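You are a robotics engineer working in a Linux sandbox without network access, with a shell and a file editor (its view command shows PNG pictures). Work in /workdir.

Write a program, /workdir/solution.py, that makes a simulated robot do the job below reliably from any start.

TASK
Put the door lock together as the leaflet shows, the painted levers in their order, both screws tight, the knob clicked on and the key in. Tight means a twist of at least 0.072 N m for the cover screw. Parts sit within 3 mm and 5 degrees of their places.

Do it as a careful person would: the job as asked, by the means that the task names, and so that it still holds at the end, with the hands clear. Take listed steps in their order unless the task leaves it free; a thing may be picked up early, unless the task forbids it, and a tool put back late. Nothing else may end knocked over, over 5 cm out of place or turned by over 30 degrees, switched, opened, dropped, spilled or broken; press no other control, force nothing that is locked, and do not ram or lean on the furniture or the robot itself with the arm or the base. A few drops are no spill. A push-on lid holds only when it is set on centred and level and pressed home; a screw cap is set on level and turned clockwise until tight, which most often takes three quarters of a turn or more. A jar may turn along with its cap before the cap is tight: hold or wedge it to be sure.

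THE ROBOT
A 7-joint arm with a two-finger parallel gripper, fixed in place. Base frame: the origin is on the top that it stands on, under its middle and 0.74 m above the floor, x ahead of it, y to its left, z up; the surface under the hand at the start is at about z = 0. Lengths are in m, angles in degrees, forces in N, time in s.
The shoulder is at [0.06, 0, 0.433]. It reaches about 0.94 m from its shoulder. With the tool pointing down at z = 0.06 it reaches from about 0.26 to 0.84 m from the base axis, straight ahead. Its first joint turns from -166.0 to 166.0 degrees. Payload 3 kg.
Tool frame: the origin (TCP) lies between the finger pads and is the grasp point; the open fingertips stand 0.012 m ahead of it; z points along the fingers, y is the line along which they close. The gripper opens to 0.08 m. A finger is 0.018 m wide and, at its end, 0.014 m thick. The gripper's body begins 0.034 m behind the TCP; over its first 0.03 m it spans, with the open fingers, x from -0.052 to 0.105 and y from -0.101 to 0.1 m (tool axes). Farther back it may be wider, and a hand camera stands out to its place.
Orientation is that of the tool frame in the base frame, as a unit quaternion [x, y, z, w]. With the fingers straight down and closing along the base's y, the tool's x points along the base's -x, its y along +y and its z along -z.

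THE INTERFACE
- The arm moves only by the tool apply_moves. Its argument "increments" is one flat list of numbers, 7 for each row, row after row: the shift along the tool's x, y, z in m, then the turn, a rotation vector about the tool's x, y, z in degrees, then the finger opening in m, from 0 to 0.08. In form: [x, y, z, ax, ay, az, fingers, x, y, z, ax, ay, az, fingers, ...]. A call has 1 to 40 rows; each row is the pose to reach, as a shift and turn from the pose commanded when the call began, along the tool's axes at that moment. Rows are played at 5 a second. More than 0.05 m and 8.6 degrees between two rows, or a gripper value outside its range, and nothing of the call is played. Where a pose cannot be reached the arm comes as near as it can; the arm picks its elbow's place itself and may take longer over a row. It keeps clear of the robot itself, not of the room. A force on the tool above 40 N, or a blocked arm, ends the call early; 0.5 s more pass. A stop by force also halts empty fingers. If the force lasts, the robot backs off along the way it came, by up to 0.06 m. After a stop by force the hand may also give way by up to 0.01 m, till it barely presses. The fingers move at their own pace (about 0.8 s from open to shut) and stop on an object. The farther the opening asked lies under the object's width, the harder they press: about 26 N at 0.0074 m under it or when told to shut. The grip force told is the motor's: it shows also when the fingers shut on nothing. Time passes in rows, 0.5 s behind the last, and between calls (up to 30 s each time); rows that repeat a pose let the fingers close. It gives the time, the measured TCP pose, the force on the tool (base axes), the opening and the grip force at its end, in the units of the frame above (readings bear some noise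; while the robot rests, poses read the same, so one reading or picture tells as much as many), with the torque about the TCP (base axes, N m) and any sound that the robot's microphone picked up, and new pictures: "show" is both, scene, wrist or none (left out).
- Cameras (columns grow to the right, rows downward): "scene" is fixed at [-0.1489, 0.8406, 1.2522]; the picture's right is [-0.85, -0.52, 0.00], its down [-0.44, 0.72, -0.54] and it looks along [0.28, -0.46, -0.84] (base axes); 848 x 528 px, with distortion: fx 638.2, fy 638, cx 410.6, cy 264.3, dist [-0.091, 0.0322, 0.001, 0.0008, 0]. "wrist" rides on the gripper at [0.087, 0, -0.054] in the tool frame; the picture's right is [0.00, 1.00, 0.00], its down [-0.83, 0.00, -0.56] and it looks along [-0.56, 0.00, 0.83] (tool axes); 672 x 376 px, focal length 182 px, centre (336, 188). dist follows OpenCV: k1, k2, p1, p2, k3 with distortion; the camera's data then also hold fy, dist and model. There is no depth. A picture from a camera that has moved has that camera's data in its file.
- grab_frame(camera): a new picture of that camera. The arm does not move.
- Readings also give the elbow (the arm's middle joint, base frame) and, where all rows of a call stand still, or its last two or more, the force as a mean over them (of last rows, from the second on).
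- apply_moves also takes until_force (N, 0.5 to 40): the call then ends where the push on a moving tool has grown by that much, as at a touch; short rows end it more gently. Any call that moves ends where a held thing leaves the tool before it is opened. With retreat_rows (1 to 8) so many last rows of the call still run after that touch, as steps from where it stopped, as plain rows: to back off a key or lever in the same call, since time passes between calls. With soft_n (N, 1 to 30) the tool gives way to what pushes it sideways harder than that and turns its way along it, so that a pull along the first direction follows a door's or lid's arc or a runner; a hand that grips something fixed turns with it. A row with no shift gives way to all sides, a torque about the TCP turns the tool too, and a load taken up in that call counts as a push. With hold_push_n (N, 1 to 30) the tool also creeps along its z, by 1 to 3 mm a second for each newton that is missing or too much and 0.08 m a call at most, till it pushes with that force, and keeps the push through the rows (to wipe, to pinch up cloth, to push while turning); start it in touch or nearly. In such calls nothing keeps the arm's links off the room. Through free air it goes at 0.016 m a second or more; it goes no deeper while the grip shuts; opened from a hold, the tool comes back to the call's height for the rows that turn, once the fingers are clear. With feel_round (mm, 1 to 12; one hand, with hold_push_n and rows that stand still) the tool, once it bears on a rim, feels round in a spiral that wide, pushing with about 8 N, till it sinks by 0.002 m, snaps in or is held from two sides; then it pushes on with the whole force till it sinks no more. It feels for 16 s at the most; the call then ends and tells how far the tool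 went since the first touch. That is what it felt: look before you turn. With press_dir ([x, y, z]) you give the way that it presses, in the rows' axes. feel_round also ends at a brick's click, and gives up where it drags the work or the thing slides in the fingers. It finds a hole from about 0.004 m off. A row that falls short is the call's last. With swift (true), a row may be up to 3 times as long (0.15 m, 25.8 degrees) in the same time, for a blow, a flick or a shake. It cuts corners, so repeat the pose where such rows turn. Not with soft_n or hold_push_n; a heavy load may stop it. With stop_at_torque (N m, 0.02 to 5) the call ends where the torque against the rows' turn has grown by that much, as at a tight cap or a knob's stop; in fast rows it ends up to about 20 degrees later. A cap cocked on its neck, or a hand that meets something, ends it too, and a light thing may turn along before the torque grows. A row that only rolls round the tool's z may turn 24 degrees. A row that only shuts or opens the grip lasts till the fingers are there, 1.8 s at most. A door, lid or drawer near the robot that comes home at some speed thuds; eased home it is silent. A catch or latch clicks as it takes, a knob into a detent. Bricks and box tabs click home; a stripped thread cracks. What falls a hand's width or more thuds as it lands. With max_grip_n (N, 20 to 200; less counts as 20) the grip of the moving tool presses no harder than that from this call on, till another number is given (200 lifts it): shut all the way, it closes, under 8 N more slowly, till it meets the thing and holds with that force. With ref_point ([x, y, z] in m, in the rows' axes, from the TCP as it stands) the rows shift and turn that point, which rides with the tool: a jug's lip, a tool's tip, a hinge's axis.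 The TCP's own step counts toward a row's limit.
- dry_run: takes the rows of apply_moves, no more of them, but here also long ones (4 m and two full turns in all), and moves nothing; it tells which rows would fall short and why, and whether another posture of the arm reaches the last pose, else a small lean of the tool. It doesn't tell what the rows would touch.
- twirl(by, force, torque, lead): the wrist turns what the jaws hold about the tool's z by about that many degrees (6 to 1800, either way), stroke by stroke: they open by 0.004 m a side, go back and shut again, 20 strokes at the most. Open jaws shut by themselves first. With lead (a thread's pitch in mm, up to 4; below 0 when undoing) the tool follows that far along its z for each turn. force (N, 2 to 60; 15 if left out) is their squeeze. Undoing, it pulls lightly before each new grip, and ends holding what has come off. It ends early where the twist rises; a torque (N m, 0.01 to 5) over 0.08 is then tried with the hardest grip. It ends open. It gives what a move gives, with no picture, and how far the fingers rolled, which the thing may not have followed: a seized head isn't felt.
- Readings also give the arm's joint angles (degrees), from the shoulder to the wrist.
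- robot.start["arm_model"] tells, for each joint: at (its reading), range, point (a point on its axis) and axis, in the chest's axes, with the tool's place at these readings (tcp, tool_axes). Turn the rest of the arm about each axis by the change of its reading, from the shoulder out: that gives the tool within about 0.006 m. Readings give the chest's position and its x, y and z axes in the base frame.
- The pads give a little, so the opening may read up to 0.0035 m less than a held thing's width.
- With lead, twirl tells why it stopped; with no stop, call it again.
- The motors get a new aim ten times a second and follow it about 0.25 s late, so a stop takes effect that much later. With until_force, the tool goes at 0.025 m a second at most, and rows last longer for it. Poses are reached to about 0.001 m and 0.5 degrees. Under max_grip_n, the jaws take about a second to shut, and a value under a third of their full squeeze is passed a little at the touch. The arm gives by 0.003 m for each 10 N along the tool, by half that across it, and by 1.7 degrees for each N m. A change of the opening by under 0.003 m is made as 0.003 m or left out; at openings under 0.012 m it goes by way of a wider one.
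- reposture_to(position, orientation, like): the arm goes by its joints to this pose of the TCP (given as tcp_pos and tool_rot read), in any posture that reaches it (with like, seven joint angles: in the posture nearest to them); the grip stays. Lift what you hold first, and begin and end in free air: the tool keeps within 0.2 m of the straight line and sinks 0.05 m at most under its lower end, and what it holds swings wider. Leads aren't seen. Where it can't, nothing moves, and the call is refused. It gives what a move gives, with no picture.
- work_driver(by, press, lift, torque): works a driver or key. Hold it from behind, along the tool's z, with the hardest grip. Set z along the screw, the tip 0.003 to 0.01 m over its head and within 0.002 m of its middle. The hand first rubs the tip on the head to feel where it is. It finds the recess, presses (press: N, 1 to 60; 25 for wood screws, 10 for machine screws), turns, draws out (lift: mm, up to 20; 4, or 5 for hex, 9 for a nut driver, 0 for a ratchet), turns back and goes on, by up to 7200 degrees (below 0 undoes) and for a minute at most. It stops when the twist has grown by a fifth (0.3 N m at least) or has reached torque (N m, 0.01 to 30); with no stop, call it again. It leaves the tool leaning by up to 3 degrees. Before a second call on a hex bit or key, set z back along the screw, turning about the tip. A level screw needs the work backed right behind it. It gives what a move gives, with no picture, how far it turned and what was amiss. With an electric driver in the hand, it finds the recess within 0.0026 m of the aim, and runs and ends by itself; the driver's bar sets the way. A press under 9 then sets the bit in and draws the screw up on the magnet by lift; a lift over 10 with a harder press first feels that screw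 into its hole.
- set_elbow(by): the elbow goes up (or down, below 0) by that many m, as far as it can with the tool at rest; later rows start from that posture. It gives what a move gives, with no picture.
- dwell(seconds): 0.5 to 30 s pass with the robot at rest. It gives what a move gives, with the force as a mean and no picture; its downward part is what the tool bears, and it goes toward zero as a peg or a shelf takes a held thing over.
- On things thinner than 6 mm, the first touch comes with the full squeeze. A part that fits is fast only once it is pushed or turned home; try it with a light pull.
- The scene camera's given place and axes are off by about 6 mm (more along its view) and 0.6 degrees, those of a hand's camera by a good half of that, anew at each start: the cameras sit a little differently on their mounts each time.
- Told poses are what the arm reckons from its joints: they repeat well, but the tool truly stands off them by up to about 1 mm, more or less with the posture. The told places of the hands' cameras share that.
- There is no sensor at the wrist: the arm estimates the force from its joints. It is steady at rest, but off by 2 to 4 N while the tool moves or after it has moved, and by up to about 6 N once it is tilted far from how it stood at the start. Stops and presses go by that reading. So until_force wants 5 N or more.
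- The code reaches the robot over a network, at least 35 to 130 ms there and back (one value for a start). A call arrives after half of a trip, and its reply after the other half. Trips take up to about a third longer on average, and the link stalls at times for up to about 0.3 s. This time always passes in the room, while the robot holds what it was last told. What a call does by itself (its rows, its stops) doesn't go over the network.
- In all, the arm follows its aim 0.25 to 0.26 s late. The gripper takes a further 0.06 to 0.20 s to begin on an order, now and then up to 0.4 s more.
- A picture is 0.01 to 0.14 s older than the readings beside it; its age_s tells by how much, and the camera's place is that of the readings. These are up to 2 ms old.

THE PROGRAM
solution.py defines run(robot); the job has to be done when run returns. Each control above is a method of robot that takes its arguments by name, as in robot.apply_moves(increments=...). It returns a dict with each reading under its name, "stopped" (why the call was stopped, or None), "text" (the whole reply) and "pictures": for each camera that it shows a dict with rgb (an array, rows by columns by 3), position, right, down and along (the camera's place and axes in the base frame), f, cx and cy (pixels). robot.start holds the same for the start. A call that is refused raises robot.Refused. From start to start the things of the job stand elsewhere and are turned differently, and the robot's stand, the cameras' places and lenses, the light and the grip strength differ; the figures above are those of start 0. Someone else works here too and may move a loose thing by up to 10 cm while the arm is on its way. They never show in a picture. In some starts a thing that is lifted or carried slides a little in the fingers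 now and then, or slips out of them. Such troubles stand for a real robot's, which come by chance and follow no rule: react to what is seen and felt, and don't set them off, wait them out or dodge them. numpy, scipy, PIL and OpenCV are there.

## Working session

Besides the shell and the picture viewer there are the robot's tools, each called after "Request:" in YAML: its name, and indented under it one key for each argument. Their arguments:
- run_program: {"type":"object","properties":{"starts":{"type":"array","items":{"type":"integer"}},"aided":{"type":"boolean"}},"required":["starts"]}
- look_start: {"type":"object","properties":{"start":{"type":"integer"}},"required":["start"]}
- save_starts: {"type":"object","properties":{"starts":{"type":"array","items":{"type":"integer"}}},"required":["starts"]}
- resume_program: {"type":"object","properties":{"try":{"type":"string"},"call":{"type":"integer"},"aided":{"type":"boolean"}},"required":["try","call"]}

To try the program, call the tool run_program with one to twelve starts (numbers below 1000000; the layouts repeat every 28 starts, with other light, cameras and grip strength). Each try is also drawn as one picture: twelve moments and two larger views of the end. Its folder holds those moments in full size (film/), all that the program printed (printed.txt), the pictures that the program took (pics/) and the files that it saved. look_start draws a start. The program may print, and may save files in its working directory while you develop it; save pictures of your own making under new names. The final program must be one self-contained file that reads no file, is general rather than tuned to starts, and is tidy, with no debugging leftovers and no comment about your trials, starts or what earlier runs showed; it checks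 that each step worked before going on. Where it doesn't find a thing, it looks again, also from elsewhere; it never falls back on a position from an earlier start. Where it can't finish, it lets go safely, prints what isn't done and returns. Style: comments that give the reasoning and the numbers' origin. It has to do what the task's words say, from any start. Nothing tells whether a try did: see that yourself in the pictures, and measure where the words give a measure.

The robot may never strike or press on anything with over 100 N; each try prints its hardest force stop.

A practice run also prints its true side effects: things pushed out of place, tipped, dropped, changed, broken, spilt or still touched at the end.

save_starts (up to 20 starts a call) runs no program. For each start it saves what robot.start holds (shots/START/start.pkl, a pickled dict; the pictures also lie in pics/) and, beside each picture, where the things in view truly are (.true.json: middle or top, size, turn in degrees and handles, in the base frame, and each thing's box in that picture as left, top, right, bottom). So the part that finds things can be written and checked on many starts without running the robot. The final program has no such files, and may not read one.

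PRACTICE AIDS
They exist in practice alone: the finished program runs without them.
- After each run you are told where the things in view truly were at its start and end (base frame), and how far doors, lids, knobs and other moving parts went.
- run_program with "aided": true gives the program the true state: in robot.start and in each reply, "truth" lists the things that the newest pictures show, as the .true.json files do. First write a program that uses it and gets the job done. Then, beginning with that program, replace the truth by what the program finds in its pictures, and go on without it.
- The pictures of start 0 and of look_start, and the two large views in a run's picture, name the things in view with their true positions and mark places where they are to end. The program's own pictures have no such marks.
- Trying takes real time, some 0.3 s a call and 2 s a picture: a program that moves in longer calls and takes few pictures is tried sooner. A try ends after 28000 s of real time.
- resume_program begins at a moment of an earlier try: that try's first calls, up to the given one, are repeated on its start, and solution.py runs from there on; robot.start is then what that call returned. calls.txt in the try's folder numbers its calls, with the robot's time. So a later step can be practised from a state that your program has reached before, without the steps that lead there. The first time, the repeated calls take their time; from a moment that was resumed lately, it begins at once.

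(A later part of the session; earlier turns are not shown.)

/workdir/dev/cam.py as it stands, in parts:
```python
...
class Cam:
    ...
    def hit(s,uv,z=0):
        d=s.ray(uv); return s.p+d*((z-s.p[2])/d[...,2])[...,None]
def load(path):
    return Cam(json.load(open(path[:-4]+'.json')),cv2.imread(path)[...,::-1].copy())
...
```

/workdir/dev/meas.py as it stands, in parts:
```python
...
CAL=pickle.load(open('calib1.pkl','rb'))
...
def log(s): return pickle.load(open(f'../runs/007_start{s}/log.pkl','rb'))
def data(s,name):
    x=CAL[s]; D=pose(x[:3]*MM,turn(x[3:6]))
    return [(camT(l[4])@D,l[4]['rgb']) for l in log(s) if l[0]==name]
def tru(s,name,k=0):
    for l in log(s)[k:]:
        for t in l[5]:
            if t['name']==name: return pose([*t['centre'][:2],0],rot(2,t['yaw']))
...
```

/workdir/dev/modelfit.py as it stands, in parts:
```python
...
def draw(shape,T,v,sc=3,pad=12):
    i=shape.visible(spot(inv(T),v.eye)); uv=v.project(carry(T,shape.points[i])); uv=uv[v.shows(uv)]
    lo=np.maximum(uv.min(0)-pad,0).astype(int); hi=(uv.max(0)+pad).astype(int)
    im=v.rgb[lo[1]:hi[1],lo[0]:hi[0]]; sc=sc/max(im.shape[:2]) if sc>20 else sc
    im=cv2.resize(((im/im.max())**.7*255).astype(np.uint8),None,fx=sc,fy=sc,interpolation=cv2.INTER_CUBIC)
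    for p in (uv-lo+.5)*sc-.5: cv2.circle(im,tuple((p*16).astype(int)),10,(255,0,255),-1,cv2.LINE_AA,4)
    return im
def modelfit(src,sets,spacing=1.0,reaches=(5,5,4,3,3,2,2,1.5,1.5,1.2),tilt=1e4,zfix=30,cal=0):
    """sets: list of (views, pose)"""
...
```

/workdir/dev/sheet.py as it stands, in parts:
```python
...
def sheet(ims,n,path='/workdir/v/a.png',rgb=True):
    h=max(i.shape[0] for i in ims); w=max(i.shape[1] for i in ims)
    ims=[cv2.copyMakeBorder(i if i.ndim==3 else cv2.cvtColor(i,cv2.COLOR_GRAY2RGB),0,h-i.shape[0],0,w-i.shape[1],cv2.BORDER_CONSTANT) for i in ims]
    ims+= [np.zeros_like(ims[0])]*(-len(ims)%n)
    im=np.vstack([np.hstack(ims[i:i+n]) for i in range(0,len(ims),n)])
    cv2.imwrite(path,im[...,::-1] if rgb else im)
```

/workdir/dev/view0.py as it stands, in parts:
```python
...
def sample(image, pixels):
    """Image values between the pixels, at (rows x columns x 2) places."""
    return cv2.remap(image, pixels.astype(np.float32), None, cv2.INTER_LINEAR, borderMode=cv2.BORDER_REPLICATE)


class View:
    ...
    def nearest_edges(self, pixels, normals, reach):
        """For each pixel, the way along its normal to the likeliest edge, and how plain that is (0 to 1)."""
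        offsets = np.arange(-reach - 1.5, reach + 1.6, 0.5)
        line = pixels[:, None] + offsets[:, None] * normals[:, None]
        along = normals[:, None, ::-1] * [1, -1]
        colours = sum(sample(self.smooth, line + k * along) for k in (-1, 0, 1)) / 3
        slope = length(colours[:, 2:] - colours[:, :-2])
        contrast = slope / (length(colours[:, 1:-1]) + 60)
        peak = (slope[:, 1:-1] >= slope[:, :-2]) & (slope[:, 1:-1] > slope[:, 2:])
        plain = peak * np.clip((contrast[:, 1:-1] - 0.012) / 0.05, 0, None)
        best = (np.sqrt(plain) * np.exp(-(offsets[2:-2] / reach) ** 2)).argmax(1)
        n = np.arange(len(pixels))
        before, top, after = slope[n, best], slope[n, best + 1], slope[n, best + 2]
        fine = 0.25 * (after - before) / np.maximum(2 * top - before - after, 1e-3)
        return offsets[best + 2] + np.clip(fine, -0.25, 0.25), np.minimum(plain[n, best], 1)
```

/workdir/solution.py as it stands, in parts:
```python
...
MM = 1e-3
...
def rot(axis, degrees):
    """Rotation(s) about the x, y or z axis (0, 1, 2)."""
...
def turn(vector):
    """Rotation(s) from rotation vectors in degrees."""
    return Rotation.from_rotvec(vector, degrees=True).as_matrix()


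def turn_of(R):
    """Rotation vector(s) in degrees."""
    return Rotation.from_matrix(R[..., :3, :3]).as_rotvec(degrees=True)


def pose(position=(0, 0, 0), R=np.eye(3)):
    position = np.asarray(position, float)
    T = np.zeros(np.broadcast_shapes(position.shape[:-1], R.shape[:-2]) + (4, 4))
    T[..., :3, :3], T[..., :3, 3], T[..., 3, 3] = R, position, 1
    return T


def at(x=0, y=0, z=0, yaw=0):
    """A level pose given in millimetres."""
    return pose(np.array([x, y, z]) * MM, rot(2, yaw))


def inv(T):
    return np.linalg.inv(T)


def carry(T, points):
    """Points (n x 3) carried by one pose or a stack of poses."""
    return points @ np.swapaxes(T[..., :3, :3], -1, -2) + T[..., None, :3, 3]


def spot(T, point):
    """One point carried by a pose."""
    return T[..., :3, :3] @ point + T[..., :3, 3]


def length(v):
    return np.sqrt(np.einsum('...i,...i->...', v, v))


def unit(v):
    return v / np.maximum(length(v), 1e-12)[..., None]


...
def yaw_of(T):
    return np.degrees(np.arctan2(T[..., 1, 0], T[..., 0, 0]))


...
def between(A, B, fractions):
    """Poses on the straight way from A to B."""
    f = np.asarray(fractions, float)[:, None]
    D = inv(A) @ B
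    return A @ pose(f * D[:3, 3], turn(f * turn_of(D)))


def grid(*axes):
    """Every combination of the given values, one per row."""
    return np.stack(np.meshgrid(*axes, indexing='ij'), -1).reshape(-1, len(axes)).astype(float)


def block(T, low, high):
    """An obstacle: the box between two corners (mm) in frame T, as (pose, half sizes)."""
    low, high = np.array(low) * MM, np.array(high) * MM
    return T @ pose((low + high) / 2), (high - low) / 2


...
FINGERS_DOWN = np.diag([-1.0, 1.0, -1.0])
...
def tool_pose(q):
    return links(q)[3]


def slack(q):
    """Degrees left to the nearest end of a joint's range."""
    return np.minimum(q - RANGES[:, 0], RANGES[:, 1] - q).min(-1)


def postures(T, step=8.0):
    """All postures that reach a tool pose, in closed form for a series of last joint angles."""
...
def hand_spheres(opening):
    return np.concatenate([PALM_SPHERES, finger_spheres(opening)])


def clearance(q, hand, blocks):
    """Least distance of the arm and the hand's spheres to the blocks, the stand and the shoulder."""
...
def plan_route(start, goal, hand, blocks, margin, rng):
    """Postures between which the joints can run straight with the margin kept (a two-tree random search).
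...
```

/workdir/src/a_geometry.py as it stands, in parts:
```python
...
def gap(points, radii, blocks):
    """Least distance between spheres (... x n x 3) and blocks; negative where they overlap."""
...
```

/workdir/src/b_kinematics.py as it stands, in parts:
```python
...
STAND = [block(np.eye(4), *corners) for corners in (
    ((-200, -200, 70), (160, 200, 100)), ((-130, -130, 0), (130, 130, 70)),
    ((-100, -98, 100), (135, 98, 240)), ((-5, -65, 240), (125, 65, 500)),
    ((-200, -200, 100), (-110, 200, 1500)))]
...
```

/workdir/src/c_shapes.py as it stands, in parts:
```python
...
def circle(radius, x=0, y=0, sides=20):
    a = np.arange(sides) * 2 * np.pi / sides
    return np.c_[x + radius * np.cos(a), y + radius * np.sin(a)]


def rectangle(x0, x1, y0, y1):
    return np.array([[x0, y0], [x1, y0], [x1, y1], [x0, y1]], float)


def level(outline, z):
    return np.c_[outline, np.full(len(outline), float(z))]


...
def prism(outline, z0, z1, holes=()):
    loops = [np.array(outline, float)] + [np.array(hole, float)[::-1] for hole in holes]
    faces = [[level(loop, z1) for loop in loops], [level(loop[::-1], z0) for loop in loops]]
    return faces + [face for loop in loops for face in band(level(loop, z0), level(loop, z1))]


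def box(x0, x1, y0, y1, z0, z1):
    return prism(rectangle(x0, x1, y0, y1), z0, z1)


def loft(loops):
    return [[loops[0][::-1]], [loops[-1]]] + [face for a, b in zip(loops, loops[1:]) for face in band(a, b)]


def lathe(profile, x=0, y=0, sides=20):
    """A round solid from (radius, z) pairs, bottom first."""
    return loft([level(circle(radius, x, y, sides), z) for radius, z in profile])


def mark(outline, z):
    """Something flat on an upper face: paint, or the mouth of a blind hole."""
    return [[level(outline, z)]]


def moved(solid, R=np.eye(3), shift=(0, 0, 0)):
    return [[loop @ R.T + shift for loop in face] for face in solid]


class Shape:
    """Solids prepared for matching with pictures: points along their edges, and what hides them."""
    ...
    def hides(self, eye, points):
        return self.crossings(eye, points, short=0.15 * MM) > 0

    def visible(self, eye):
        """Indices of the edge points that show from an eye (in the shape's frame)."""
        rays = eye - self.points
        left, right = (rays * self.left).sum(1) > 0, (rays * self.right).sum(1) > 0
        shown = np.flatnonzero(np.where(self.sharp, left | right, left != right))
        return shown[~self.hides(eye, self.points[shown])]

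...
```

View /workdir/v/a.png

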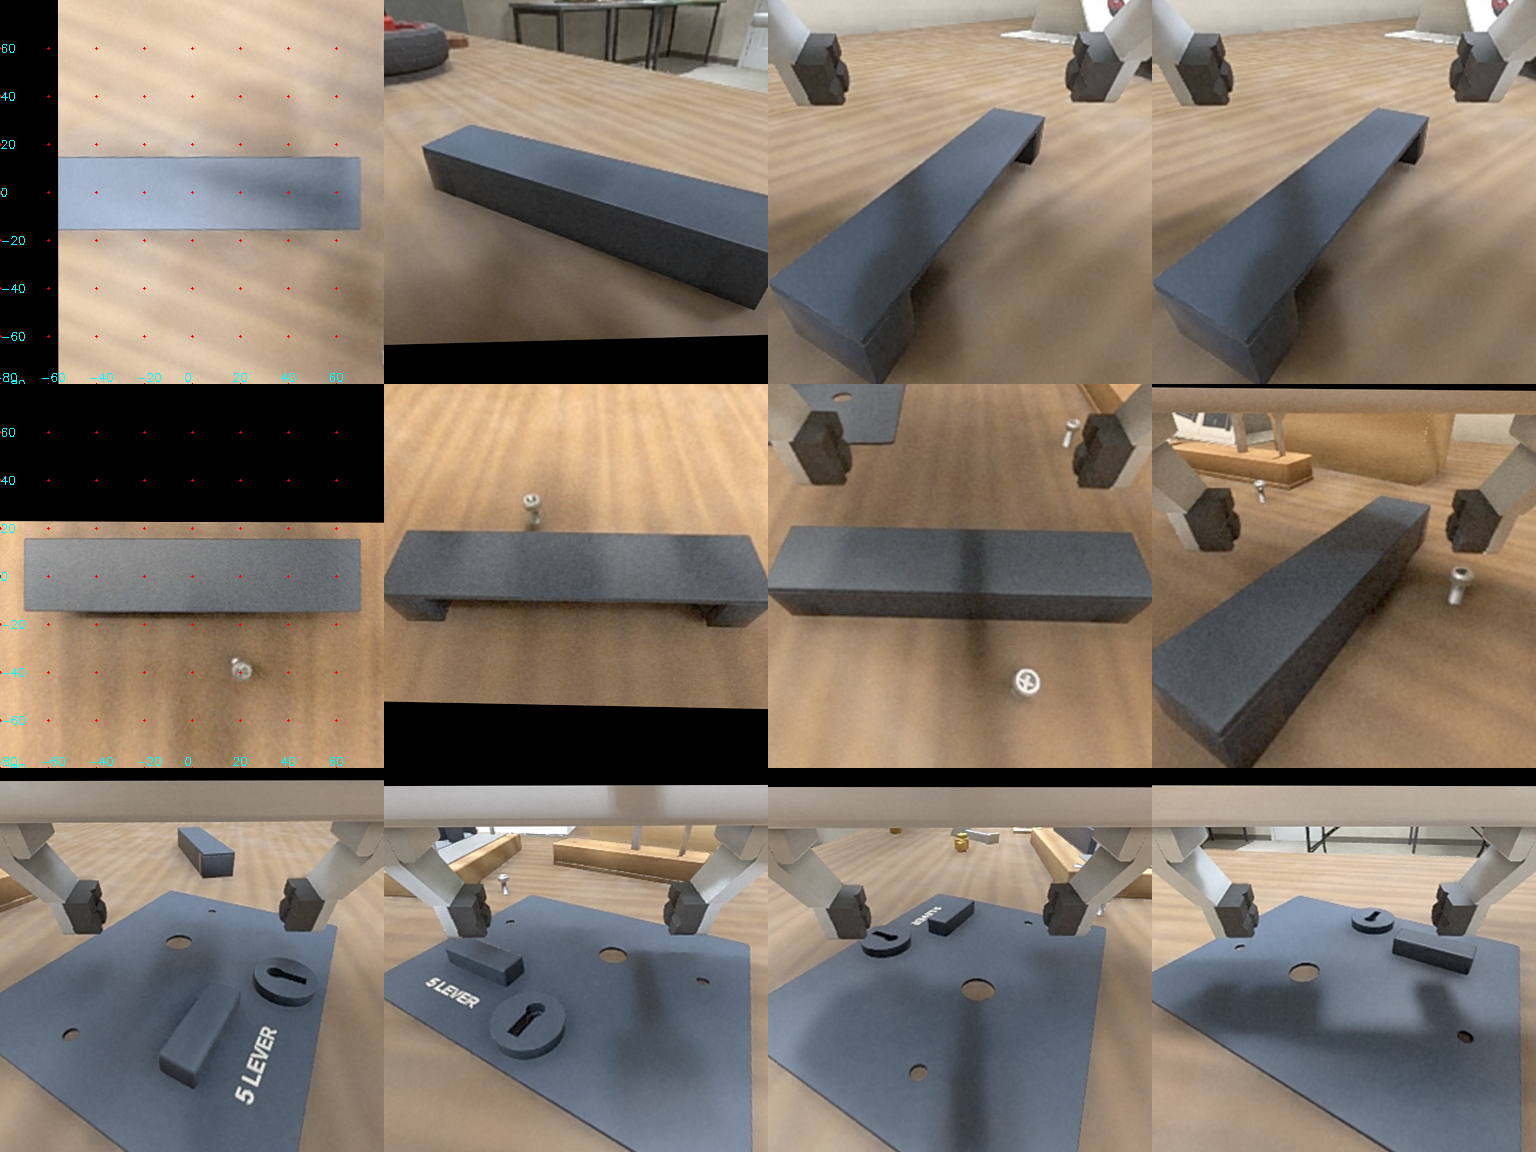

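```bash
cd /workdir/dev; cat > t.py <<'E'
from modelfit import *
import json,glob
o=[]
src='''[prism(rectangle(-~a=80,a,-~b=65,b),0,~t=2,[circle(~r=3,~-62,~18),circle(r,~60,~16),circle(~7.5,~14,~16)]),
box(~-55,~-15,~-31,~-19,t,~13),prism(circle(~13,~kx=5,~-45),t,~k=7),mark(circle(~3.7,kx,~-42),k),mark(rectangle(kx-~w=2.2,kx+w,~-55,-45),k)]'''
S,sets=modelfit(src,[(data(14,'lock cover'),tru(14,'lock cover')),(data(23,'lock cover'),tru(23,'lock cover'))],cal=1,reaches=(7,7,5,5,4,3,3,2,2,1.5,1.5,1.2))
for k in (0,4,10): o.append(draw(S,sets[0][1],sets[0][0][k],500))
for s in (14,0,23):
    m=np.median([l[4]['rgb'][215:350,130:300] for l in log(s)],0)
    o.append(cv2.resize(((m/m.max())**.7*255).astype(np.uint8),None,fx=3,fy=3,interpolation=cv2.INTER_CUBIC))
sheet(o,3)
seen={}
for f in glob.glob('../shots/*/pics/*.true.json'):
    d=json.load(open(f))
    for t in (d if isinstance(d,list) else d['things']):
        seen.setdefault(t['name'],set()).add(tuple(t['size']))
for s in (14,0,23,16,19):
  for l in log(s):
    for t in l[5]: seen.setdefault(t['name'],set()).add(tuple(t['size']))
for k,v in seen.items(): print(k,len(v),list(v)[:2])
print(CAL)
print([t for t in log(14)[0][5]][:2])
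E
python3 t.py
```

```text
[prism(rectangle(-a=79.9,a,-b=64.9,b),0,t=0.1,[circle(r=3.1,-61.8,18.1),circle(r,59.9,16.1),circle(7.7,14.1,16.3)]),
box(-57.0,-18.5,-33.2,-20.5,t,10.0),prism(circle(13.8,kx=5.0,-46.2),t,k=6.1),mark(circle(3.8,kx,-41.8),k),mark(rectangle(kx-w=2.4,kx+w,-55.4,-45),k)]
  med 0.17 view off sd [0.27 0.24 0.18] [(array([ 564.78, -356.82,    0.17]), np.float64(-67.57)), (array([ 155.12, -444.6 ,    0.22]), np.float64(-89.82))]
  cal [[-0.2  -1.11  1.83 -0.01  0.11  0.07]
 [ 0.2  -1.19  1.67  0.02 -0.22  0.11]]Traceback (most recent call last):
  File "/workdir/dev/t.py", line 19, in <module>
    for t in l[5]: seen.setdefault(t['name'],set()).add(tuple(t['size']))
                                                              ~^^^^^^^^
KeyError: 'size'
```

View /workdir/v/a.png

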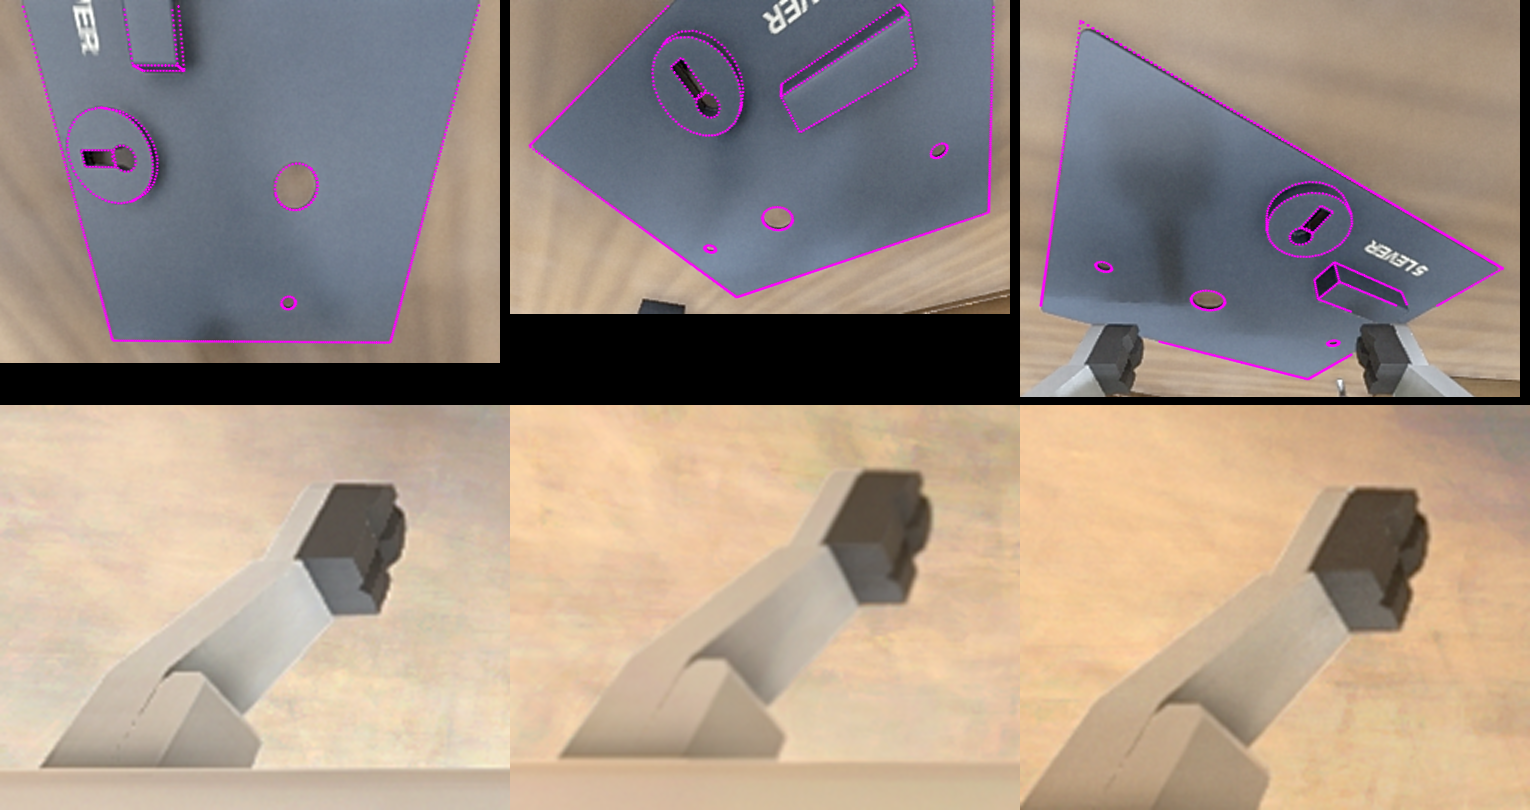

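```bash
cd /workdir; cat > src/d_parts.py <<'E'
# ----------------------------------------------------------------------------
# The things of the job, measured from close pictures (mm). Each stands on z = 0
# of its frame and is turned as it sits in the case: x toward the keep, y toward
# the snib.
# ----------------------------------------------------------------------------

BOARD, FLOOR, RIM = 21.5, 24.5, 44.5
SPINDLE_AXIS, KEY_AXIS, PIVOT = (14, 16), (5, -42), (-46, -14)
POSTS = ((-62, 18), (60, 16))


def ring(outer, inner, z0, z1, x=0, y=0):
    return prism(circle(outer, x, y), z0, z1, [circle(inner, x, y)])


def case_solids():
    walls = [(-80, -77, -65, 65), (-77, 80, -65, -62), (-77, 21.7, 62, 65), (42.3, 80, 62, 65),
             (77, 80, -62, -30), (77, 80, 2, 31), (77, 80, 53, 62)]
    ribs = [(-24, -12, -3.5, 0), (-24, -12, -28, -24.5), (-34, -30.6, -22, -6), (-33, -13, 31.5, 34.5),
            (-33, -13, 49.5, 52.5), (28, 40, 34.5, 37.5), (28, 40, 46.5, 49.5)]
    return ([box(-104.3, 127.6, -91.6, 91.6, 0, BOARD), box(-80, 80, -65, 65, BOARD, FLOOR),
             box(80, 115, -71, 71, BOARD, FLOOR), box(16, 48, 65, 78, BOARD, FLOOR),
             box(-46.5, -42, 34.5, 49.5, FLOOR, 38.5),
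             ring(11, 7.4, FLOOR, 25.5, *SPINDLE_AXIS), ring(6, 3.5, FLOOR, 28.1, *KEY_AXIS),
             lathe([(7.5, FLOOR), (7.5, 28.8)], *PIVOT), lathe([(3.4, 28.8), (3.4, 42), (1.9, RIM)], *PIVOT)]
            + [box(*wall, FLOOR, RIM) for wall in walls] + [box(*rib, FLOOR, 26) for rib in ribs]
            + [ring(6.5, 2.8, FLOOR, RIM, *post) for post in POSTS]
            + [lathe([(3, FLOOR), (3, 38), (1.6, 40.5)], 101, y) for y in (-63, 63)])


def lever_solids(belly):
    """A lever about its pivot hole; the five differ in how far the belly bulges."""
    outline = [(-9.5, -6), (-6, -10), (23.5, -10), (35, -belly), (65, -belly), (74, -11), (92, -11), (92, 11.5),
               (10, 11.5), (-6, 10), (-9.5, 6)]
    return [prism(outline, 0, 2.4, [circle(4), rectangle(59.5, 67.5, -7, 7), rectangle(71.5, 80, -4, 4)]),
            mark(rectangle(8, 56, -10, 10), 2.4)]


def knob_solids():
    rings = ((20, 11.6, 26), (25.9, 16.1, 30), (27, 16.5, 40.4), (24.5, 13.4, 44), (18.1, 10, 47.7))
    return [lathe([(11, 0), (11, 26)]), loft([level(circle(1) * [a, b], z) for a, b, z in rings])]


SOLIDS = {
    'case': case_solids(),
    'follower': [lathe([(6.8, 0), (6.8, 3.5)]), lathe([(10, 3.5), (10, 16.5)]), box(-9, -2.2, 4, 20.5, 4, 14.6),
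                 prism(circle(6.8), 16.5, 22.5, [rectangle(-4.3, 4.3, -4.3, 4.3)])],
    'deadbolt': [box(-62, 25.4, -10, 10, 0, 3), box(25.4, 62, -15, 15, 0, 16),
                 lathe([(3, 3), (3, 16.5), (1.6, 19)], -2.7, 0)],
    'red lever': lever_solids(13.3), 'blue lever': lever_solids(15.5), 'yellow lever': lever_solids(17),
    'green lever': lever_solids(14), 'orange lever': lever_solids(16),
    'snib': [box(-14, 14, 2.3, 12.3, 0, 19), box(-9.3, 9.3, -3.2, 2.3, 0, 14), box(-8, 8, -12.3, -3.2, 0, 14)],
    'spring': [moved(lathe([(7, -18), (7, 18)]), rot(1, 90), (0, 0, 7))],
    'latch bolt': [box(-50.5, -43.4, -12, 10.6, 0, 15), box(-43.4, 12.7, -2, 6, 0, 13),
                   moved(prism([(12.7, 0), (50.3, 0), (50.3, 2.8), (37.8, 17), (12.7, 17)], -12, 8), rot(0, 90))],
    'cover': [prism(rectangle(-80, 80, -65, 65), 0, 2.5,
                    [circle(3.1, *POSTS[0]), circle(3.1, *POSTS[1]), circle(7.7, *SPINDLE_AXIS)]),
              box(-57.4, -18.2, -33.5, -20.3, 2.5, 12.5), lathe([(14, 2.5), (14, 8.5)], 5, -46),
              mark(circle(3.8, *KEY_AXIS), 8.5), mark(rectangle(2.6, 7.4, -55.4, -45), 8.5)],
    'screw': [lathe([(2.3, 0), (2.3, 11)]), lathe([(4.3, 11), (4.3, 14.5), (3.3, 16)])],
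    'keep': [box(-15.5, 15.5, -71, 71, 21.5, 24), box(12.6, 15.5, -71, 71, 0, 21.5),
             box(-15.5, 12.6, -71, -55, 0, 21.5), box(-15.5, 12.6, 55, 71, 0, 21.5)],
    'key': [moved(prism(circle(13, 0, 60), -2.1, 2.1, [circle(5.6, 0, 62)]), rot(2, 90) @ rot(0, 90)),
            lathe([(3, 0), (3, 48)]), box(-1.5, 1.5, -13, -2, 5, 18)],
    'spindle': [box(-4, 4, -4, 4, 0, 56)],
    'rose': [lathe([(20, 0), (20, 7.5), (17.3, 10)], sides=32), mark(circle(6.1), 10)],
    'knob': knob_solids(),
}
SHAPES = {name: Shape(solids) for name, solids in SOLIDS.items()}
E
cat > src/e_view.py <<'E'
# ----------------------------------------------------------------------------
# Pictures, and fitting shapes to their edges
# ----------------------------------------------------------------------------

def camera_pose(picture):
    axes = np.array([picture['right'], picture['down'], picture['along']]).T
    return pose(picture['position'], Rotation.from_matrix(axes).as_matrix())


def sample(image, pixels):
    """Image values between the pixels, at (rows x columns x 2) places."""
    return cv2.remap(image, pixels.astype(np.float32), None, cv2.INTER_LINEAR, borderMode=cv2.BORDER_REPLICATE)


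def finger_poses(tool, opening):
    return [tool @ at(yaw=yaw) @ pose(Y * opening / 2) for yaw in (0, 180)]


FINGER_HULLS = [grid([-9, 9], [0, 14.5], [-6, 12]) * MM,
                np.r_[grid([-9, 9], [5, 14.5], [-6]), grid([-10.5, 10.5], [5, 27], [-26, -36])] * MM]


class View:
    def __init__(self, tool, mount, picture, opening, margin=2):
        self.tool, self.T, self.rgb, self.opening = tool, tool @ mount, picture['rgb'], opening
        self.f, self.centre = picture['f'], np.array([picture['cx'], picture['cy']]) - 0.5
        self.smooth = cv2.GaussianBlur(self.rgb.astype(np.float32), (0, 0), 0.5)
        clear = np.zeros(self.rgb.shape[:2], np.uint8)
        clear[1:324, 1:-1] = 1
        for finger in finger_poses(tool, opening):
            for hull in FINGER_HULLS:
                cv2.fillConvexPoly(clear, cv2.convexHull(self.project(carry(finger, hull)).round().astype(np.int32)), 0)
        self.clear = cv2.erode(clear, None, iterations=margin) > 0

    @property
    def eye(self):
        return self.T[:3, 3]

    def project(self, points):
        local = (points - self.eye) @ self.T[:3, :3]
        return local[..., :2] * (self.f / np.maximum(local[..., 2:], 1e-3)) + self.centre

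    def shows(self, pixels):
        rows, columns = self.clear.shape
        u, v = np.moveaxis(np.clip(pixels + 0.5, 0, [columns - 1, rows - 1]).astype(int), -1, 0)
        return self.clear[v, u]

    def edge_points(self, shape, T, others=()):
        """Which of a shape's edge points this picture shows, past other things (shape, pose)."""
        shown = shape.visible(spot(inv(T), self.eye))
        shown = shown[self.shows(self.project(carry(T, shape.points[shown])))]
        for other, place in others:
            shown = shown[~other.hides(spot(inv(place), self.eye), carry(inv(place) @ T, shape.points[shown]))]
        return shown

    def nearest_edges(self, pixels, normals, reach):
        """For each pixel, the way along its normal to the likeliest edge, and how plain that is (0 to 1)."""
        offsets = np.arange(-reach - 1.5, reach + 1.6, 0.5)
        line = pixels[:, None] + offsets[:, None] * normals[:, None]
        along = normals[:, None, ::-1] * [1, -1]
        colours = sum(sample(self.smooth, line + k * along) for k in (-1, 0, 1)) / 3
        slope = length(colours[:, 2:] - colours[:, :-2])
        contrast = slope / (length(colours[:, 1:-1]) + 60)
        peak = (slope[:, 1:-1] >= slope[:, :-2]) & (slope[:, 1:-1] > slope[:, 2:])
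        plain = peak * np.clip((contrast[:, 1:-1] - 0.012) / 0.05, 0, None)
        best = (np.sqrt(plain) * np.exp(-(offsets[2:-2] / reach) ** 2)).argmax(1)
        n = np.arange(len(pixels))
        before, top, after = slope[n, best], slope[n, best + 1], slope[n, best + 2]
        fine = 0.25 * (after - before) / np.maximum(2 * top - before - after, 1e-3)
        return offsets[best + 2] + np.clip(fine, -0.25, 0.25), np.minimum(plain[n, best], 1)


class Match:
    """A shape's edge points paired with the edges of one picture."""

    def __init__(self, view, shape, T, shown, reach):
        self.points = carry(T, shape.points[shown])
        pixels = view.project(self.points)
        steps = view.project(self.points + shape.steps[shown] @ T[:3, :3].T) - pixels
        normals = unit(steps)[:, ::-1] * [1, -1]
        self.errors, plain = view.nearest_edges(pixels, normals, reach)
        self.extent = np.minimum(length(steps), 3) / 2
        self.weights = self.extent * plain / (1 + (self.errors / (0.35 * reach)) ** 2) ** 2
        self.support = self.extent * plain * np.exp(-self.errors ** 2)
        self.slopes = np.stack([((view.project(self.points + 0.01 * MM * axis) - pixels) * normals).sum(1) * 100
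                                for axis in np.eye(3)], 1)

    def jacobian(self, frame):
        """Pixels per mm and degree of a motion along and about the frame's axes."""
        arms = (self.points - frame[:3, 3]) / MM
        return np.c_[self.slopes @ frame[:3, :3], np.radians(np.cross(arms, self.slopes) @ frame[:3, :3])]


def nudge(motion):
    """A small motion (mm and degrees) as a pose."""
    return pose(motion[..., :3] * MM, turn(motion[..., 3:]))


def fit(shape, T, views, spread, frame=None, others=(), reach=4.0):
    """Lay a shape's edges on those of the pictures; gives the pose and the share of edges found.

    The spread (mm and degrees, along and about the frame's axes) tells how far off the first pose may be.
    """
    frame = pose(spot(T, shape.middle)) if frame is None else frame
    start, motion, stiffness, found = inv(frame) @ T, np.zeros(6), 2 / np.square(spread), 0.0
    for step, span in enumerate(np.geomspace(reach, 1.2, 9)):
        if step % 4 == 0:
            shown = [view.edge_points(shape, T, others) for view in views]
        matches = [Match(view, shape, T, points, span) for view, points in zip(views, shown) if len(points) > 3]
        H, g = np.diag(stiffness), -stiffness * motion
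        for match in matches:
            J = match.jacobian(frame)
            H, g = H + J.T * match.weights @ J, g + J.T * match.weights @ match.errors
        motion += np.linalg.solve(H, g)
        T = frame @ nudge(motion) @ start
        found = sum(match.support.sum() for match in matches) / (sum(match.extent.sum() for match in matches) + 3)
    return T, found
E
cat > src/f_arm.py <<'E'
# ----------------------------------------------------------------------------
# Moving the arm
# ----------------------------------------------------------------------------

class Arm:
    def __init__(self, robot):
        self.robot, self.rng = robot, np.random.default_rng(0)
        self.note(robot.start)
        self.aim, self.opening = self.T, min(self.width, 0.08)
        self.told_mount = inv(self.T) @ camera_pose(robot.grab_frame(camera='wrist')['pictures']['wrist'])
        self.mount = self.told_mount

    def note(self, reply):
        self.reply, self.stopped = reply, reply.get('stopped')
        self.q, self.force = np.array(reply['joint angles']), np.array(reply['ft_force'])
        self.T = pose(reply['tcp_pos'], Rotation.from_quat(reply['tool_rot']).as_matrix())
        self.width = reply['gripper_width']

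    def play(self, poses, opening=None, **options):
        """One row for each pose. Rows count from the pose last commanded, so that is kept track of."""
        self.opening = self.opening if opening is None else float(np.clip(opening, 0, 0.08))
        steps = inv(self.aim) @ np.array(poses)
        rows = np.c_[steps[:, :3, 3], turn_of(steps), np.full(len(steps), self.opening)]
        self.note(self.robot.apply_moves(increments=rows.ravel().tolist(), **options))
        miss = inv(poses[-1]) @ self.T
        yielded = self.stopped or 'hold_push_n' in options or 'soft_n' in options
        self.aim = self.T if yielded else poses[-1]

    def line(self, goal, step=0.03, still=0, **options):
        way = inv(self.aim) @ goal
        count = int(max(length(way[:3, 3]) / step, length(turn_of(way)) / 7)) + 1
        poses = list(between(self.aim, goal, np.arange(1, count + 1) / count)) + [goal] * still
        for first in range(0, len(poses), 40):
            self.play(poses[first:first + 40], **options)
            if self.stopped:
                break

    def travel(self, route):
        for a, b in zip(route, route[1:]):
            count = int(np.abs(b - a).max() / 60) + 1
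            for q in np.linspace(a, b, count + 1)[1:]:
                T = tool_pose(q)
                self.note(self.robot.reposture_to(position=T[:3, 3].tolist(), like=q.tolist(),
                                                  orientation=Rotation.from_matrix(T[:3, :3]).as_quat().tolist()))
                self.aim = self.T if self.stopped else T
                if self.stopped:
                    return

    def look(self):
        self.play([self.aim], show='wrist')
        picture = self.reply['pictures']['wrist']
        self.T = camera_pose(picture) @ inv(self.told_mount)
        return View(self.T, self.mount, picture, self.width)
E
cat > dev/exp_lib.py <<'E'
import pickle, os, sys
np.set_printoptions(precision=2, suppress=True, linewidth=170)
TN={'follower':'follower','deadbolt':'deadbolt','snib':'snib','spring':'latch spring','latch bolt':'latch bolt','cover':'lock cover','screw':'cover screw','keep':'bolt keep','key':'door key','spindle':'square spindle','rose':'knob rose','knob':'oval door knob'}
TOFF={'follower':at(0,-5),'key':at(0,.5)}
for c,b in (('red',13.3),('blue',15.5),('yellow',17),('green',14),('orange',16)):
    TN[c+' lever']=c+'-painted lock lever'; TOFF[c+' lever']=at(-41.3,(b-11.5)/2)
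def six(T): return np.r_[T[:3,3]*1000,turn_of(T)]
def grip(x,y,tip,yaw,pitch=0): return at(x,y,tip+12,yaw)@pose(R=FINGERS_DOWN@rot(1,pitch))
def up(T,mm): return at(z=mm)@T
class Exp:
    def __init__(s,robot,case,cal,blocks,state=None):
        s.a=Arm(robot); s.robot=robot; s.case=case; s.a.mount=s.a.told_mount@nudge(np.array(cal)); s.blocks=blocks; s.log=[]; s.truth={}; s.placed=[]
        s.eat(robot.start); s.eat(robot.grab_frame(camera='scene'))
    def eat(s,r):
        for t in r.get('truth',[]): s.truth[t['name']]=t
    def tpose(s,n):
        t=s.truth[TN[n]]; return pose([*t['centre'][:2],t['foot_top_z'][0]],rot(2,t.get('yaw',0)))@TOFF.get(n,np.eye(4))
    def look(s,tag):
        v=s.a.look(); s.eat(s.a.reply); s.log.append(dict(tag=tag,reply=s.a.reply,aim=s.a.aim,tool=v.tool,told=s.a.told_mount)); return v
    def say(s,tag):
        a=s.a; print('   ',tag,'err',np.r_[(a.T-a.aim)[:3,3]*1000,turn_of(a.T@inv(a.aim))],'F',a.force,'w %.1f'%(a.width*1000),a.reply['grip_force'],a.stopped or '',a.reply.get('sound',''))
    def go(s,G):
        a=s.a; Q=postures(G); hand=hand_spheres(a.opening); Q=Q[clearance(Q,hand,s.blocks)>0.005]
        c=np.abs(Q-a.q).sum(1)*.3+np.abs(Q[:,2])-np.minimum(slack(Q),25)*10
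        a.travel(plan_route(a.q,Q[c.argmin()],hand,s.blocks,0.03,a.rng))
        if a.stopped: s.say('travel')
    def ok(s,G):
        Q=postures(G)
        if len(Q): Q=Q[clearance(Q,hand_spheres(.04),s.blocks[1:])>0.01]
        return (np.minimum(slack(Q),25)-np.abs(Q[:,2])*.2).max() if len(Q) else -99
    def pick(s,n,g,width,seat,T=None,force=40):
        a=s.a; S=SHAPES[n]; T=s.tpose(n) if T is None else T
        g=max((g,g@at(yaw=180)),key=lambda g:min(s.ok(T@g),s.ok(s.case@seat@g)))
        print(n,'grip yaw',yaw_of(g).round())
        a.play([a.aim],0.08); s.go(up(T@g,70)); v=[s.look(n+' far')]
        if n!='screw': T=s.tpose(n)
        a.line(up(T@g,40)@at(-70)); v.append(s.look(n+' top')); a.line(up(T@g,25)); v.append(s.look(n+' near'))
        T1,f=fit(S,T,v,[3,3,.7,.5,.5,3],reach=5); print('    fit',six(inv(T)@T1),round(f,2)); T=T1
        a.play([up(T@g,25)]*3,(width+12)*MM); a.line(T@g,step=.004,until_force=8); s.say('down')
        a.play([a.aim]*7,0,max_grip_n=force); v=s.look(n+' shut'); s.say('shut')
        T,f=fit(S,T,[v],[2,2,.1,.3,.3,3]); s.H=inv(v.tool)@T; print('    held',six(s.H@g),round(f,2))
        a.line(up(a.aim,30),step=.01); a.line(up(a.aim,60)); v=s.look(n+' lifted'); s.say('lifted'); s.g=g
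        T,f=fit(S,v.tool@s.H,[v],[1,1,1,2,3,2],frame=v.tool); print('    held',six(inv(v.tool)@T@g),round(f,2))
    def align(s,n,seat,h,rounds=2):
        a=s.a; S=SHAPES[n]
        s.go(up(s.case@seat@inv(s.H),h+50))
        for k in range(rounds):
            G=s.case@seat@inv(s.H); G=(a.aim@inv(a.T) if k else np.eye(4))@G
            a.line(up(G,h+5)); a.line(up(G,h),step=.002); v=s.look(n+' hover'); s.say('hover')
            C,f=fit(SHAPES['case'],s.case,[v],[1,1,1,.05,.05,.5],others=s.placed+[(S,v.tool@s.H)],reach=3)
            T,f2=fit(S,v.tool@s.H,[v],[1,1,.3,1,1,2],frame=v.tool,reach=3); s.H=inv(v.tool)@T
            print('    case',six(inv(s.case)@C),round(f,2),'held',six(s.H@s.g),round(f2,2),'off',six(inv(C@seat)@T)); s.case=pose(C[:3,3],rot(2,yaw_of(C)))
            s.log[-1].update(case=C,part=T)
    def where(s,seat): print('    at',six(inv(s.case@seat)@s.a.T@s.H))
    def lower(s,seat,h,extra=4):
        a=s.a; a.line(up(a.aim,-h-extra),step=.0015,until_force=6); s.say('in'); s.where(seat)
    def release(s,n,seat,width):
        a=s.a; T=a.T@s.H; s.look(n+' in'); a.play([a.aim]*3,(width+4)*MM); s.say('open'); a.line(up(a.aim,30),step=.008); a.line(up(a.aim,15),opening=.08,still=3); v=[s.look(n+' done')]
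        a.line(up(a.aim,10)@at(-70)); v.append(s.look(n+' done2'))
        T,f=fit(SHAPES[n],T,v,[1,1,1,2,2,3],others=s.placed+[(SHAPES['case'],s.case)],reach=3)
        print('    END fit',six(inv(s.case@seat)@T),round(f,2))
        if TN[n] in s.truth: print('    END truth',six(inv(s.case@seat)@s.tpose(n)),s.truth[TN[n]]['foot_top_z'],s.truth[TN[n]].get('tilt'))
        s.placed.append((SHAPES[n],T)); a.line(up(a.aim,30))
    def put(s,n,g,width,seat,h,**k):
        s.pick(n,g,width,seat,**k); s.align(n,seat,h); s.lower(seat,h); s.release(n,seat,width)
    def save(s): pickle.dump(s.log,open('log.pkl','wb'))
def start14(robot):
    sys.path.insert(0,'/workdir/dev'); from cam import Cam
    sc=Cam(pickle.load(open('/workdir/shots/14/start.pkl','rb'))['pictures']['scene'])
    a,b=sc.hit([(452,162),(557,259)]); d=a-b; L=pose((a+b)/2,rot(2,np.degrees(np.arctan2(d[1],d[0]))-90))
    blocks=[block(np.eye(4),(-2000,-2000,-100),(2000,2000,55)),block(L,(240,-2000,0),(400,2000,2000)),block(L@pose(R=rot(1,34)),(-5,-220,-10),(100,220,320)),block(pose(sc.hit((608,325)),L[:3,:3]),(-50,-110,0),(50,110,235))]
    return Exp(robot,at(519.19,-72.21,0,-45.13)@at(-3,-.45),pickle.load(open('/workdir/dev/calib1.pkl','rb'))[14],blocks)
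E
cat > dev/exp1.py <<'E'
def run(robot):
    e=start14(robot); a=e.a
    try:
        for o in (.08,.06,.04,.02,0.0):
            a.play([a.aim]*5,o); e.look('fingers'); e.say('fingers')
        e.put('follower',grip(0,0,9,90),20,at(14,16,FLOOR-2.5),10)
        e.put('deadbolt',grip(43.7,0,6,90),36.6,at(32.5,-14,FLOOR),24)
        for k,c in enumerate(('red','blue','yellow','green','orange')):
            e.put(c+' lever',grip(35,-1.5,-1.5,0),27,at(*PIVOT,28.8+2.5*k),19-2.5*k)
        e.put('snib',grip(0,7.3,6,90),28,at(32,64,FLOOR),24)
        e.put('spring',grip(0,0,3.5,0),14,at(-23,42,FLOOR),24,force=20)
        e.put('latch bolt',grip(-3,2,4,0),8,at(47,40,FLOOR),24)
    finally: e.save()
E
cat > dev/mk.sh <<'E'
#!/bin/sh
# usage: mk.sh extra files...
cd /workdir; for f in src/[a-f]_*.py "$@"; do cat $f; echo; echo; done > solution.py; python3 -c "import time;t=time.time();import solution;print(time.time()-t)"
E
chmod +x dev/mk.sh; dev/mk.sh dev/exp_lib.py dev/exp1.py; python3 -c "
import json
d=json.load(open('shots/14/pics/000_scene.true.json'))
for t in (d if isinstance(d,list) else d['things']): print(t['name'],t['centre'],t.get('yaw'),t.get('tilt'),t['foot_top_z'])"
```

```text
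0.8252654075622559
deadbolt [0.283, 0.394, 0.012] -88.0 13 [-0.001, 0.026]
red-painted lock lever [0.299, 0.256, 0.016] -48.0 0 [0.015, 0.018]
blue-painted lock lever [0.182, 0.151, 0.016] -48.0 0 [0.015, 0.018]
yellow-painted lock lever [0.335, 0.29, 0.016] -48.0 0 [0.015, 0.018]
green-painted lock lever [0.26, 0.221, 0.016] -48.0 0 [0.015, 0.018]
orange-painted lock lever [0.22, 0.185, 0.016] -48.0 0 [0.015, 0.018]
latch bolt [0.297, -0.112, 0.009] 178.0 0 [0.0, 0.017]
lock cover [0.564, -0.357, 0.007] -67.0 0 [0.0, 0.013]
bolt keep [0.721, -0.495, 0.012] 64.0 0 [0.0, 0.024]
follower [0.357, -0.19, 0.011] -154.0 0 [0.0, 0.023]
latch spring [0.612, 0.048, 0.007] 55.0 0 [0.0, 0.014]
snib [0.628, -0.003, 0.01] -52.0 0 [0.0, 0.019]
square spindle [0.714, -0.264, 0.033] -69.0 0 [0.005, 0.061]
door key [0.734, -0.304, 0.042] -69.0 0 [0.005, 0.078]
knob rose [0.489, 0.149, 0.01] 119.0 15 [-0.001, 0.021]
oval door knob [0.157, -0.186, 0.024] -49.0 0 [0.0, 0.048]
```

View /workdir/shots/14/pics/000_scene.png

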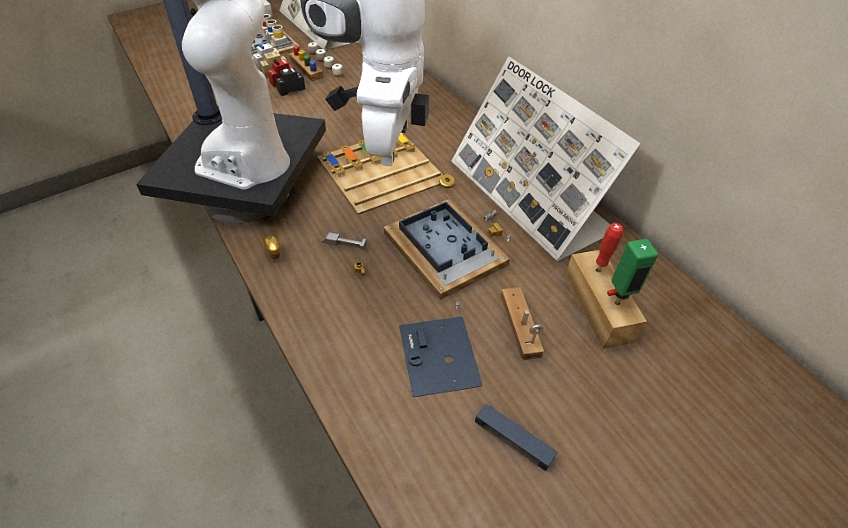

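```bash
cd /workdir; python3 - <<'E'
s=open('dev/exp_lib.py').read()
s=s.replace("""a.line(up(T@g,40)@at(-70)); v.append(s.look(n+' top')); a.line(up(T@g,25)); v.append(s.look(n+' near'))
        T1,f=fit(S,T,v,[3,3,.7,.5,.5,3],reach=5); print""","""for dx in (-70,-40,-15):
            G=up(T@g,50)@at(dx); h=hand_spheres(.08)
            if gap(carry(G,h[:,:3]),h[:,3],s.blocks[1:]+STAND)>.01: a.line(G); v.append(s.look(n+' top')); break
        a.line(up(T@g,35)); v.append(s.look(n+' near'))
        t=s.truth.get(TN[n],{})
        if t.get('tilt',0)>1:
            c=pose(t['centre']); T1,f=max((fit(S,c@pose(R=turn(rot(2,d)@X*t['tilt'])@T[:3,:3])@pose(-S.middle),v,[5,5,5,8,8,8],reach=8) for d in range(0,360,45)),key=lambda r:r[1])
        else: T1,f=fit(S,T,v,[3,3,.7,.5,.5,3],reach=5)
        print""")
s=s.replace("a.play([up(T@g,25)]*3,(width+12)*MM);","a.line(T@g@at(z=-25),still=3,opening=(width+12)*MM);")
open('dev/exp_lib.py','w').write(s)
E
dev/mk.sh dev/exp_lib.py dev/exp1.py
```

```text
0.6549770832061768
```

Request:
run_program:
  starts: [14]
  aided: true

```text
start 14: the program crashed; ended at 144 s after 110 calls; force stops 0; side effects: none; picture: runs/008_start14/film.png
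truly, at the start (base frame, m): deadbolt middle [0.283, 0.394, 0.012], turned -88.0 degrees; red-painted lock lever middle [0.299, 0.256, 0.016], turned -48.0 degrees; blue-painted lock lever middle [0.182, 0.151, 0.016], turned -48.0 degrees; yellow-painted lock lever middle [0.335, 0.29, 0.016], turned -48.0 degrees; green-painted lock lever middle [0.26, 0.221, 0.016], turned -48.0 degrees; orange-painted lock lever middle [0.22, 0.185, 0.016], turned -48.0 degrees; latch bolt middle [0.297, -0.112, 0.009], turned 178.0 degrees; lock cover middle [0.564, -0.357, 0.007], turned -67.0 degrees; bolt keep middle [0.721, -0.495, 0.012], turned 64.0 degrees; follower middle [0.357, -0.19, 0.011], turned -154.0 degrees; latch spring middle [0.612, 0.048, 0.007], turned 55.0 degrees; snib middle [0.628, -0.003, 0.01], turned -52.0 degrees; square spindle middle [0.714, -0.264, 0.033], turned -69.0 degrees; door key middle [0.734, -0.304, 0.042], turned -69.0 degrees; knob rose middle [0.489, 0.149, 0.01], turned 119.0 degrees; oval door knob middle [0.157, -0.186, 0.024], turned -49.0 degrees
truly, at the end (base frame, m): deadbolt middle [0.529, -0.104, 0.035], turned -45.0 degrees; red-painted lock lever middle [0.503, -0.077, 0.03], turned -45.0 degrees; blue-painted lock lever middle [0.182, 0.151, 0.016], turned -48.0 degrees; green-painted lock lever middle [0.26, 0.221, 0.016], turned -48.0 degrees; orange-painted lock lever middle [0.22, 0.185, 0.016], turned -48.0 degrees; latch bolt middle [0.297, -0.112, 0.009], turned 178.0 degrees; lock cover middle [0.564, -0.357, 0.007], turned -67.0 degrees; bolt keep middle [0.721, -0.495, 0.012], turned 64.0 degrees; follower middle [0.541, -0.065, 0.036], turned -44.0 degrees; latch spring middle [0.612, 0.048, 0.007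], turned 55.0 degrees; snib middle [0.628, -0.003, 0.01], turned -52.0 degrees; square spindle middle [0.714, -0.264, 0.033], turned -69.0 degrees; door key middle [0.734, -0.304, 0.042], turned -69.0 degrees; cover screw middle [0.663, -0.02, 0.008], turned 128.0 degrees; cover screw middle [0.579, -0.238, 0.008], turned -60.0 degrees; oval door knob middle [0.157, -0.186, 0.024], turned -49.0 degrees
0.  -0. ] F [-1.1 -0.5 -0.1] w 40.3 0.0  
    END fit [-0.75  0.04 13.07  1.37 -0.6   0.57] 0.3
    END truth [-0.28 -0.94  0.76  0.    0.    0.1 ] [0.025, 0.044] 0
red lever grip yaw 180.0
    fit [ 0.13  0.04 -0.13 -0.03  0.01 -0.14] 0.71
    down err [ 0.5  -0.16  0.04 -0.15  0.17 -0.17] F [0.  0.6 2.4] w 38.9 0.2  
    shut err [ 0.34  0.24  0.44 -0.13  0.03 -0.23] F [0.  0.6 2.4] w 24.2 39.9  
    held [ 0.4  -0.61  0.43 -0.1   0.17 -0.18] 0.73
    lifted err [ 0.05 -0.05  0.39  0.   -0.16  0.06] F [-0.1 -0.6 -0.3] w 24.2 39.9  
    held [ 0.41 -0.59  0.45 -0.1   0.13 -0.19] 0.72
    hover err [-0.27  0.43  0.52 -0.01 -0.13 -0.  ] F [-1.   0.8  0.7] w 24.2 40.1  
    case [ 0.23 -0.14 -0.12 -0.01 -0.   -0.  ] 0.77 held [ 0.4  -0.63  0.44 -0.05  0.15 -0.14] 0.69 off [-0.7   0.26 19.57  0.04 -0.11 -0.05]
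    hover err [-0.27  1.29  0.48 -0.08 -0.23 -0.05] F [-1.1  0.2  1.1] w 24.2 39.7  
    case [-0.09  0.17  0.01 -0.01 -0.01  0.01] 0.77 held [ 0.43 -0.63  0.44 -0.01  0.07 -0.18] 0.7 off [-0.54  0.42 18.82 -0.   -0.2  -0.02]
    in err [ 0.  0.  0.  0. -0. -0.] F [-0.4  0.   0.4] w 24.2 40.3 stopped in row 14: the force on the tool changed by as much as was asked; the commanded pose now lies on the row's line, as far along as the tool got 
    at [ 0.33  0.2   1.91 -0.01 -0.18 -0.01]
    open err [ 0.    0.   -0.1   0.04  0.11 -0.  ] F [-0.2 -0.2  0.3] w 31.2 0.0  
    END fit [ 0.17  0.19  0.54 -0.16 -1.92  0.23] 0.78
    END truth [-0.7   0.51  0.56  0.    0.    0.09] [0.029, 0.032] 0
blue lever grip yaw 180.0
Traceback (most recent call last):
  File "solution.py", line 742, in run
    e.put(c+' lever',grip(35,-1.5,-1.5,0),27,at(*PIVOT,28.8+2.5*k),19-2.5*k)
    ~~~~~^^^^^^^^^^^^^^^^^^^^^^^^^^^^^^^^^^^^^^^^^^^^^^^^^^^^^^^^^^^^^^^^^^^
  File "solution.py", line 724, in put
    s.pick(n,g,width,seat,**k); s.align(n,seat,h); s.lower(seat,h); s.release(n,seat,width)
    ~~~~~~^^^^^^^^^^^^^^^^^^^^
  File "solution.py", line 687, in pick
    a.play([a.aim],0.08); s.go(up(T@g,70)); v=[s.look(n+' far')]
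                          ~~~~^^^^^^^^^^^^
  File "solution.py", line 677, in go
    a.travel(plan_route(a.q,Q[c.argmin()],hand,s.blocks,0.03,a.rng))
                              ~~~~~~~~^^
ValueError: attempt to get argmin of an empty sequence
```

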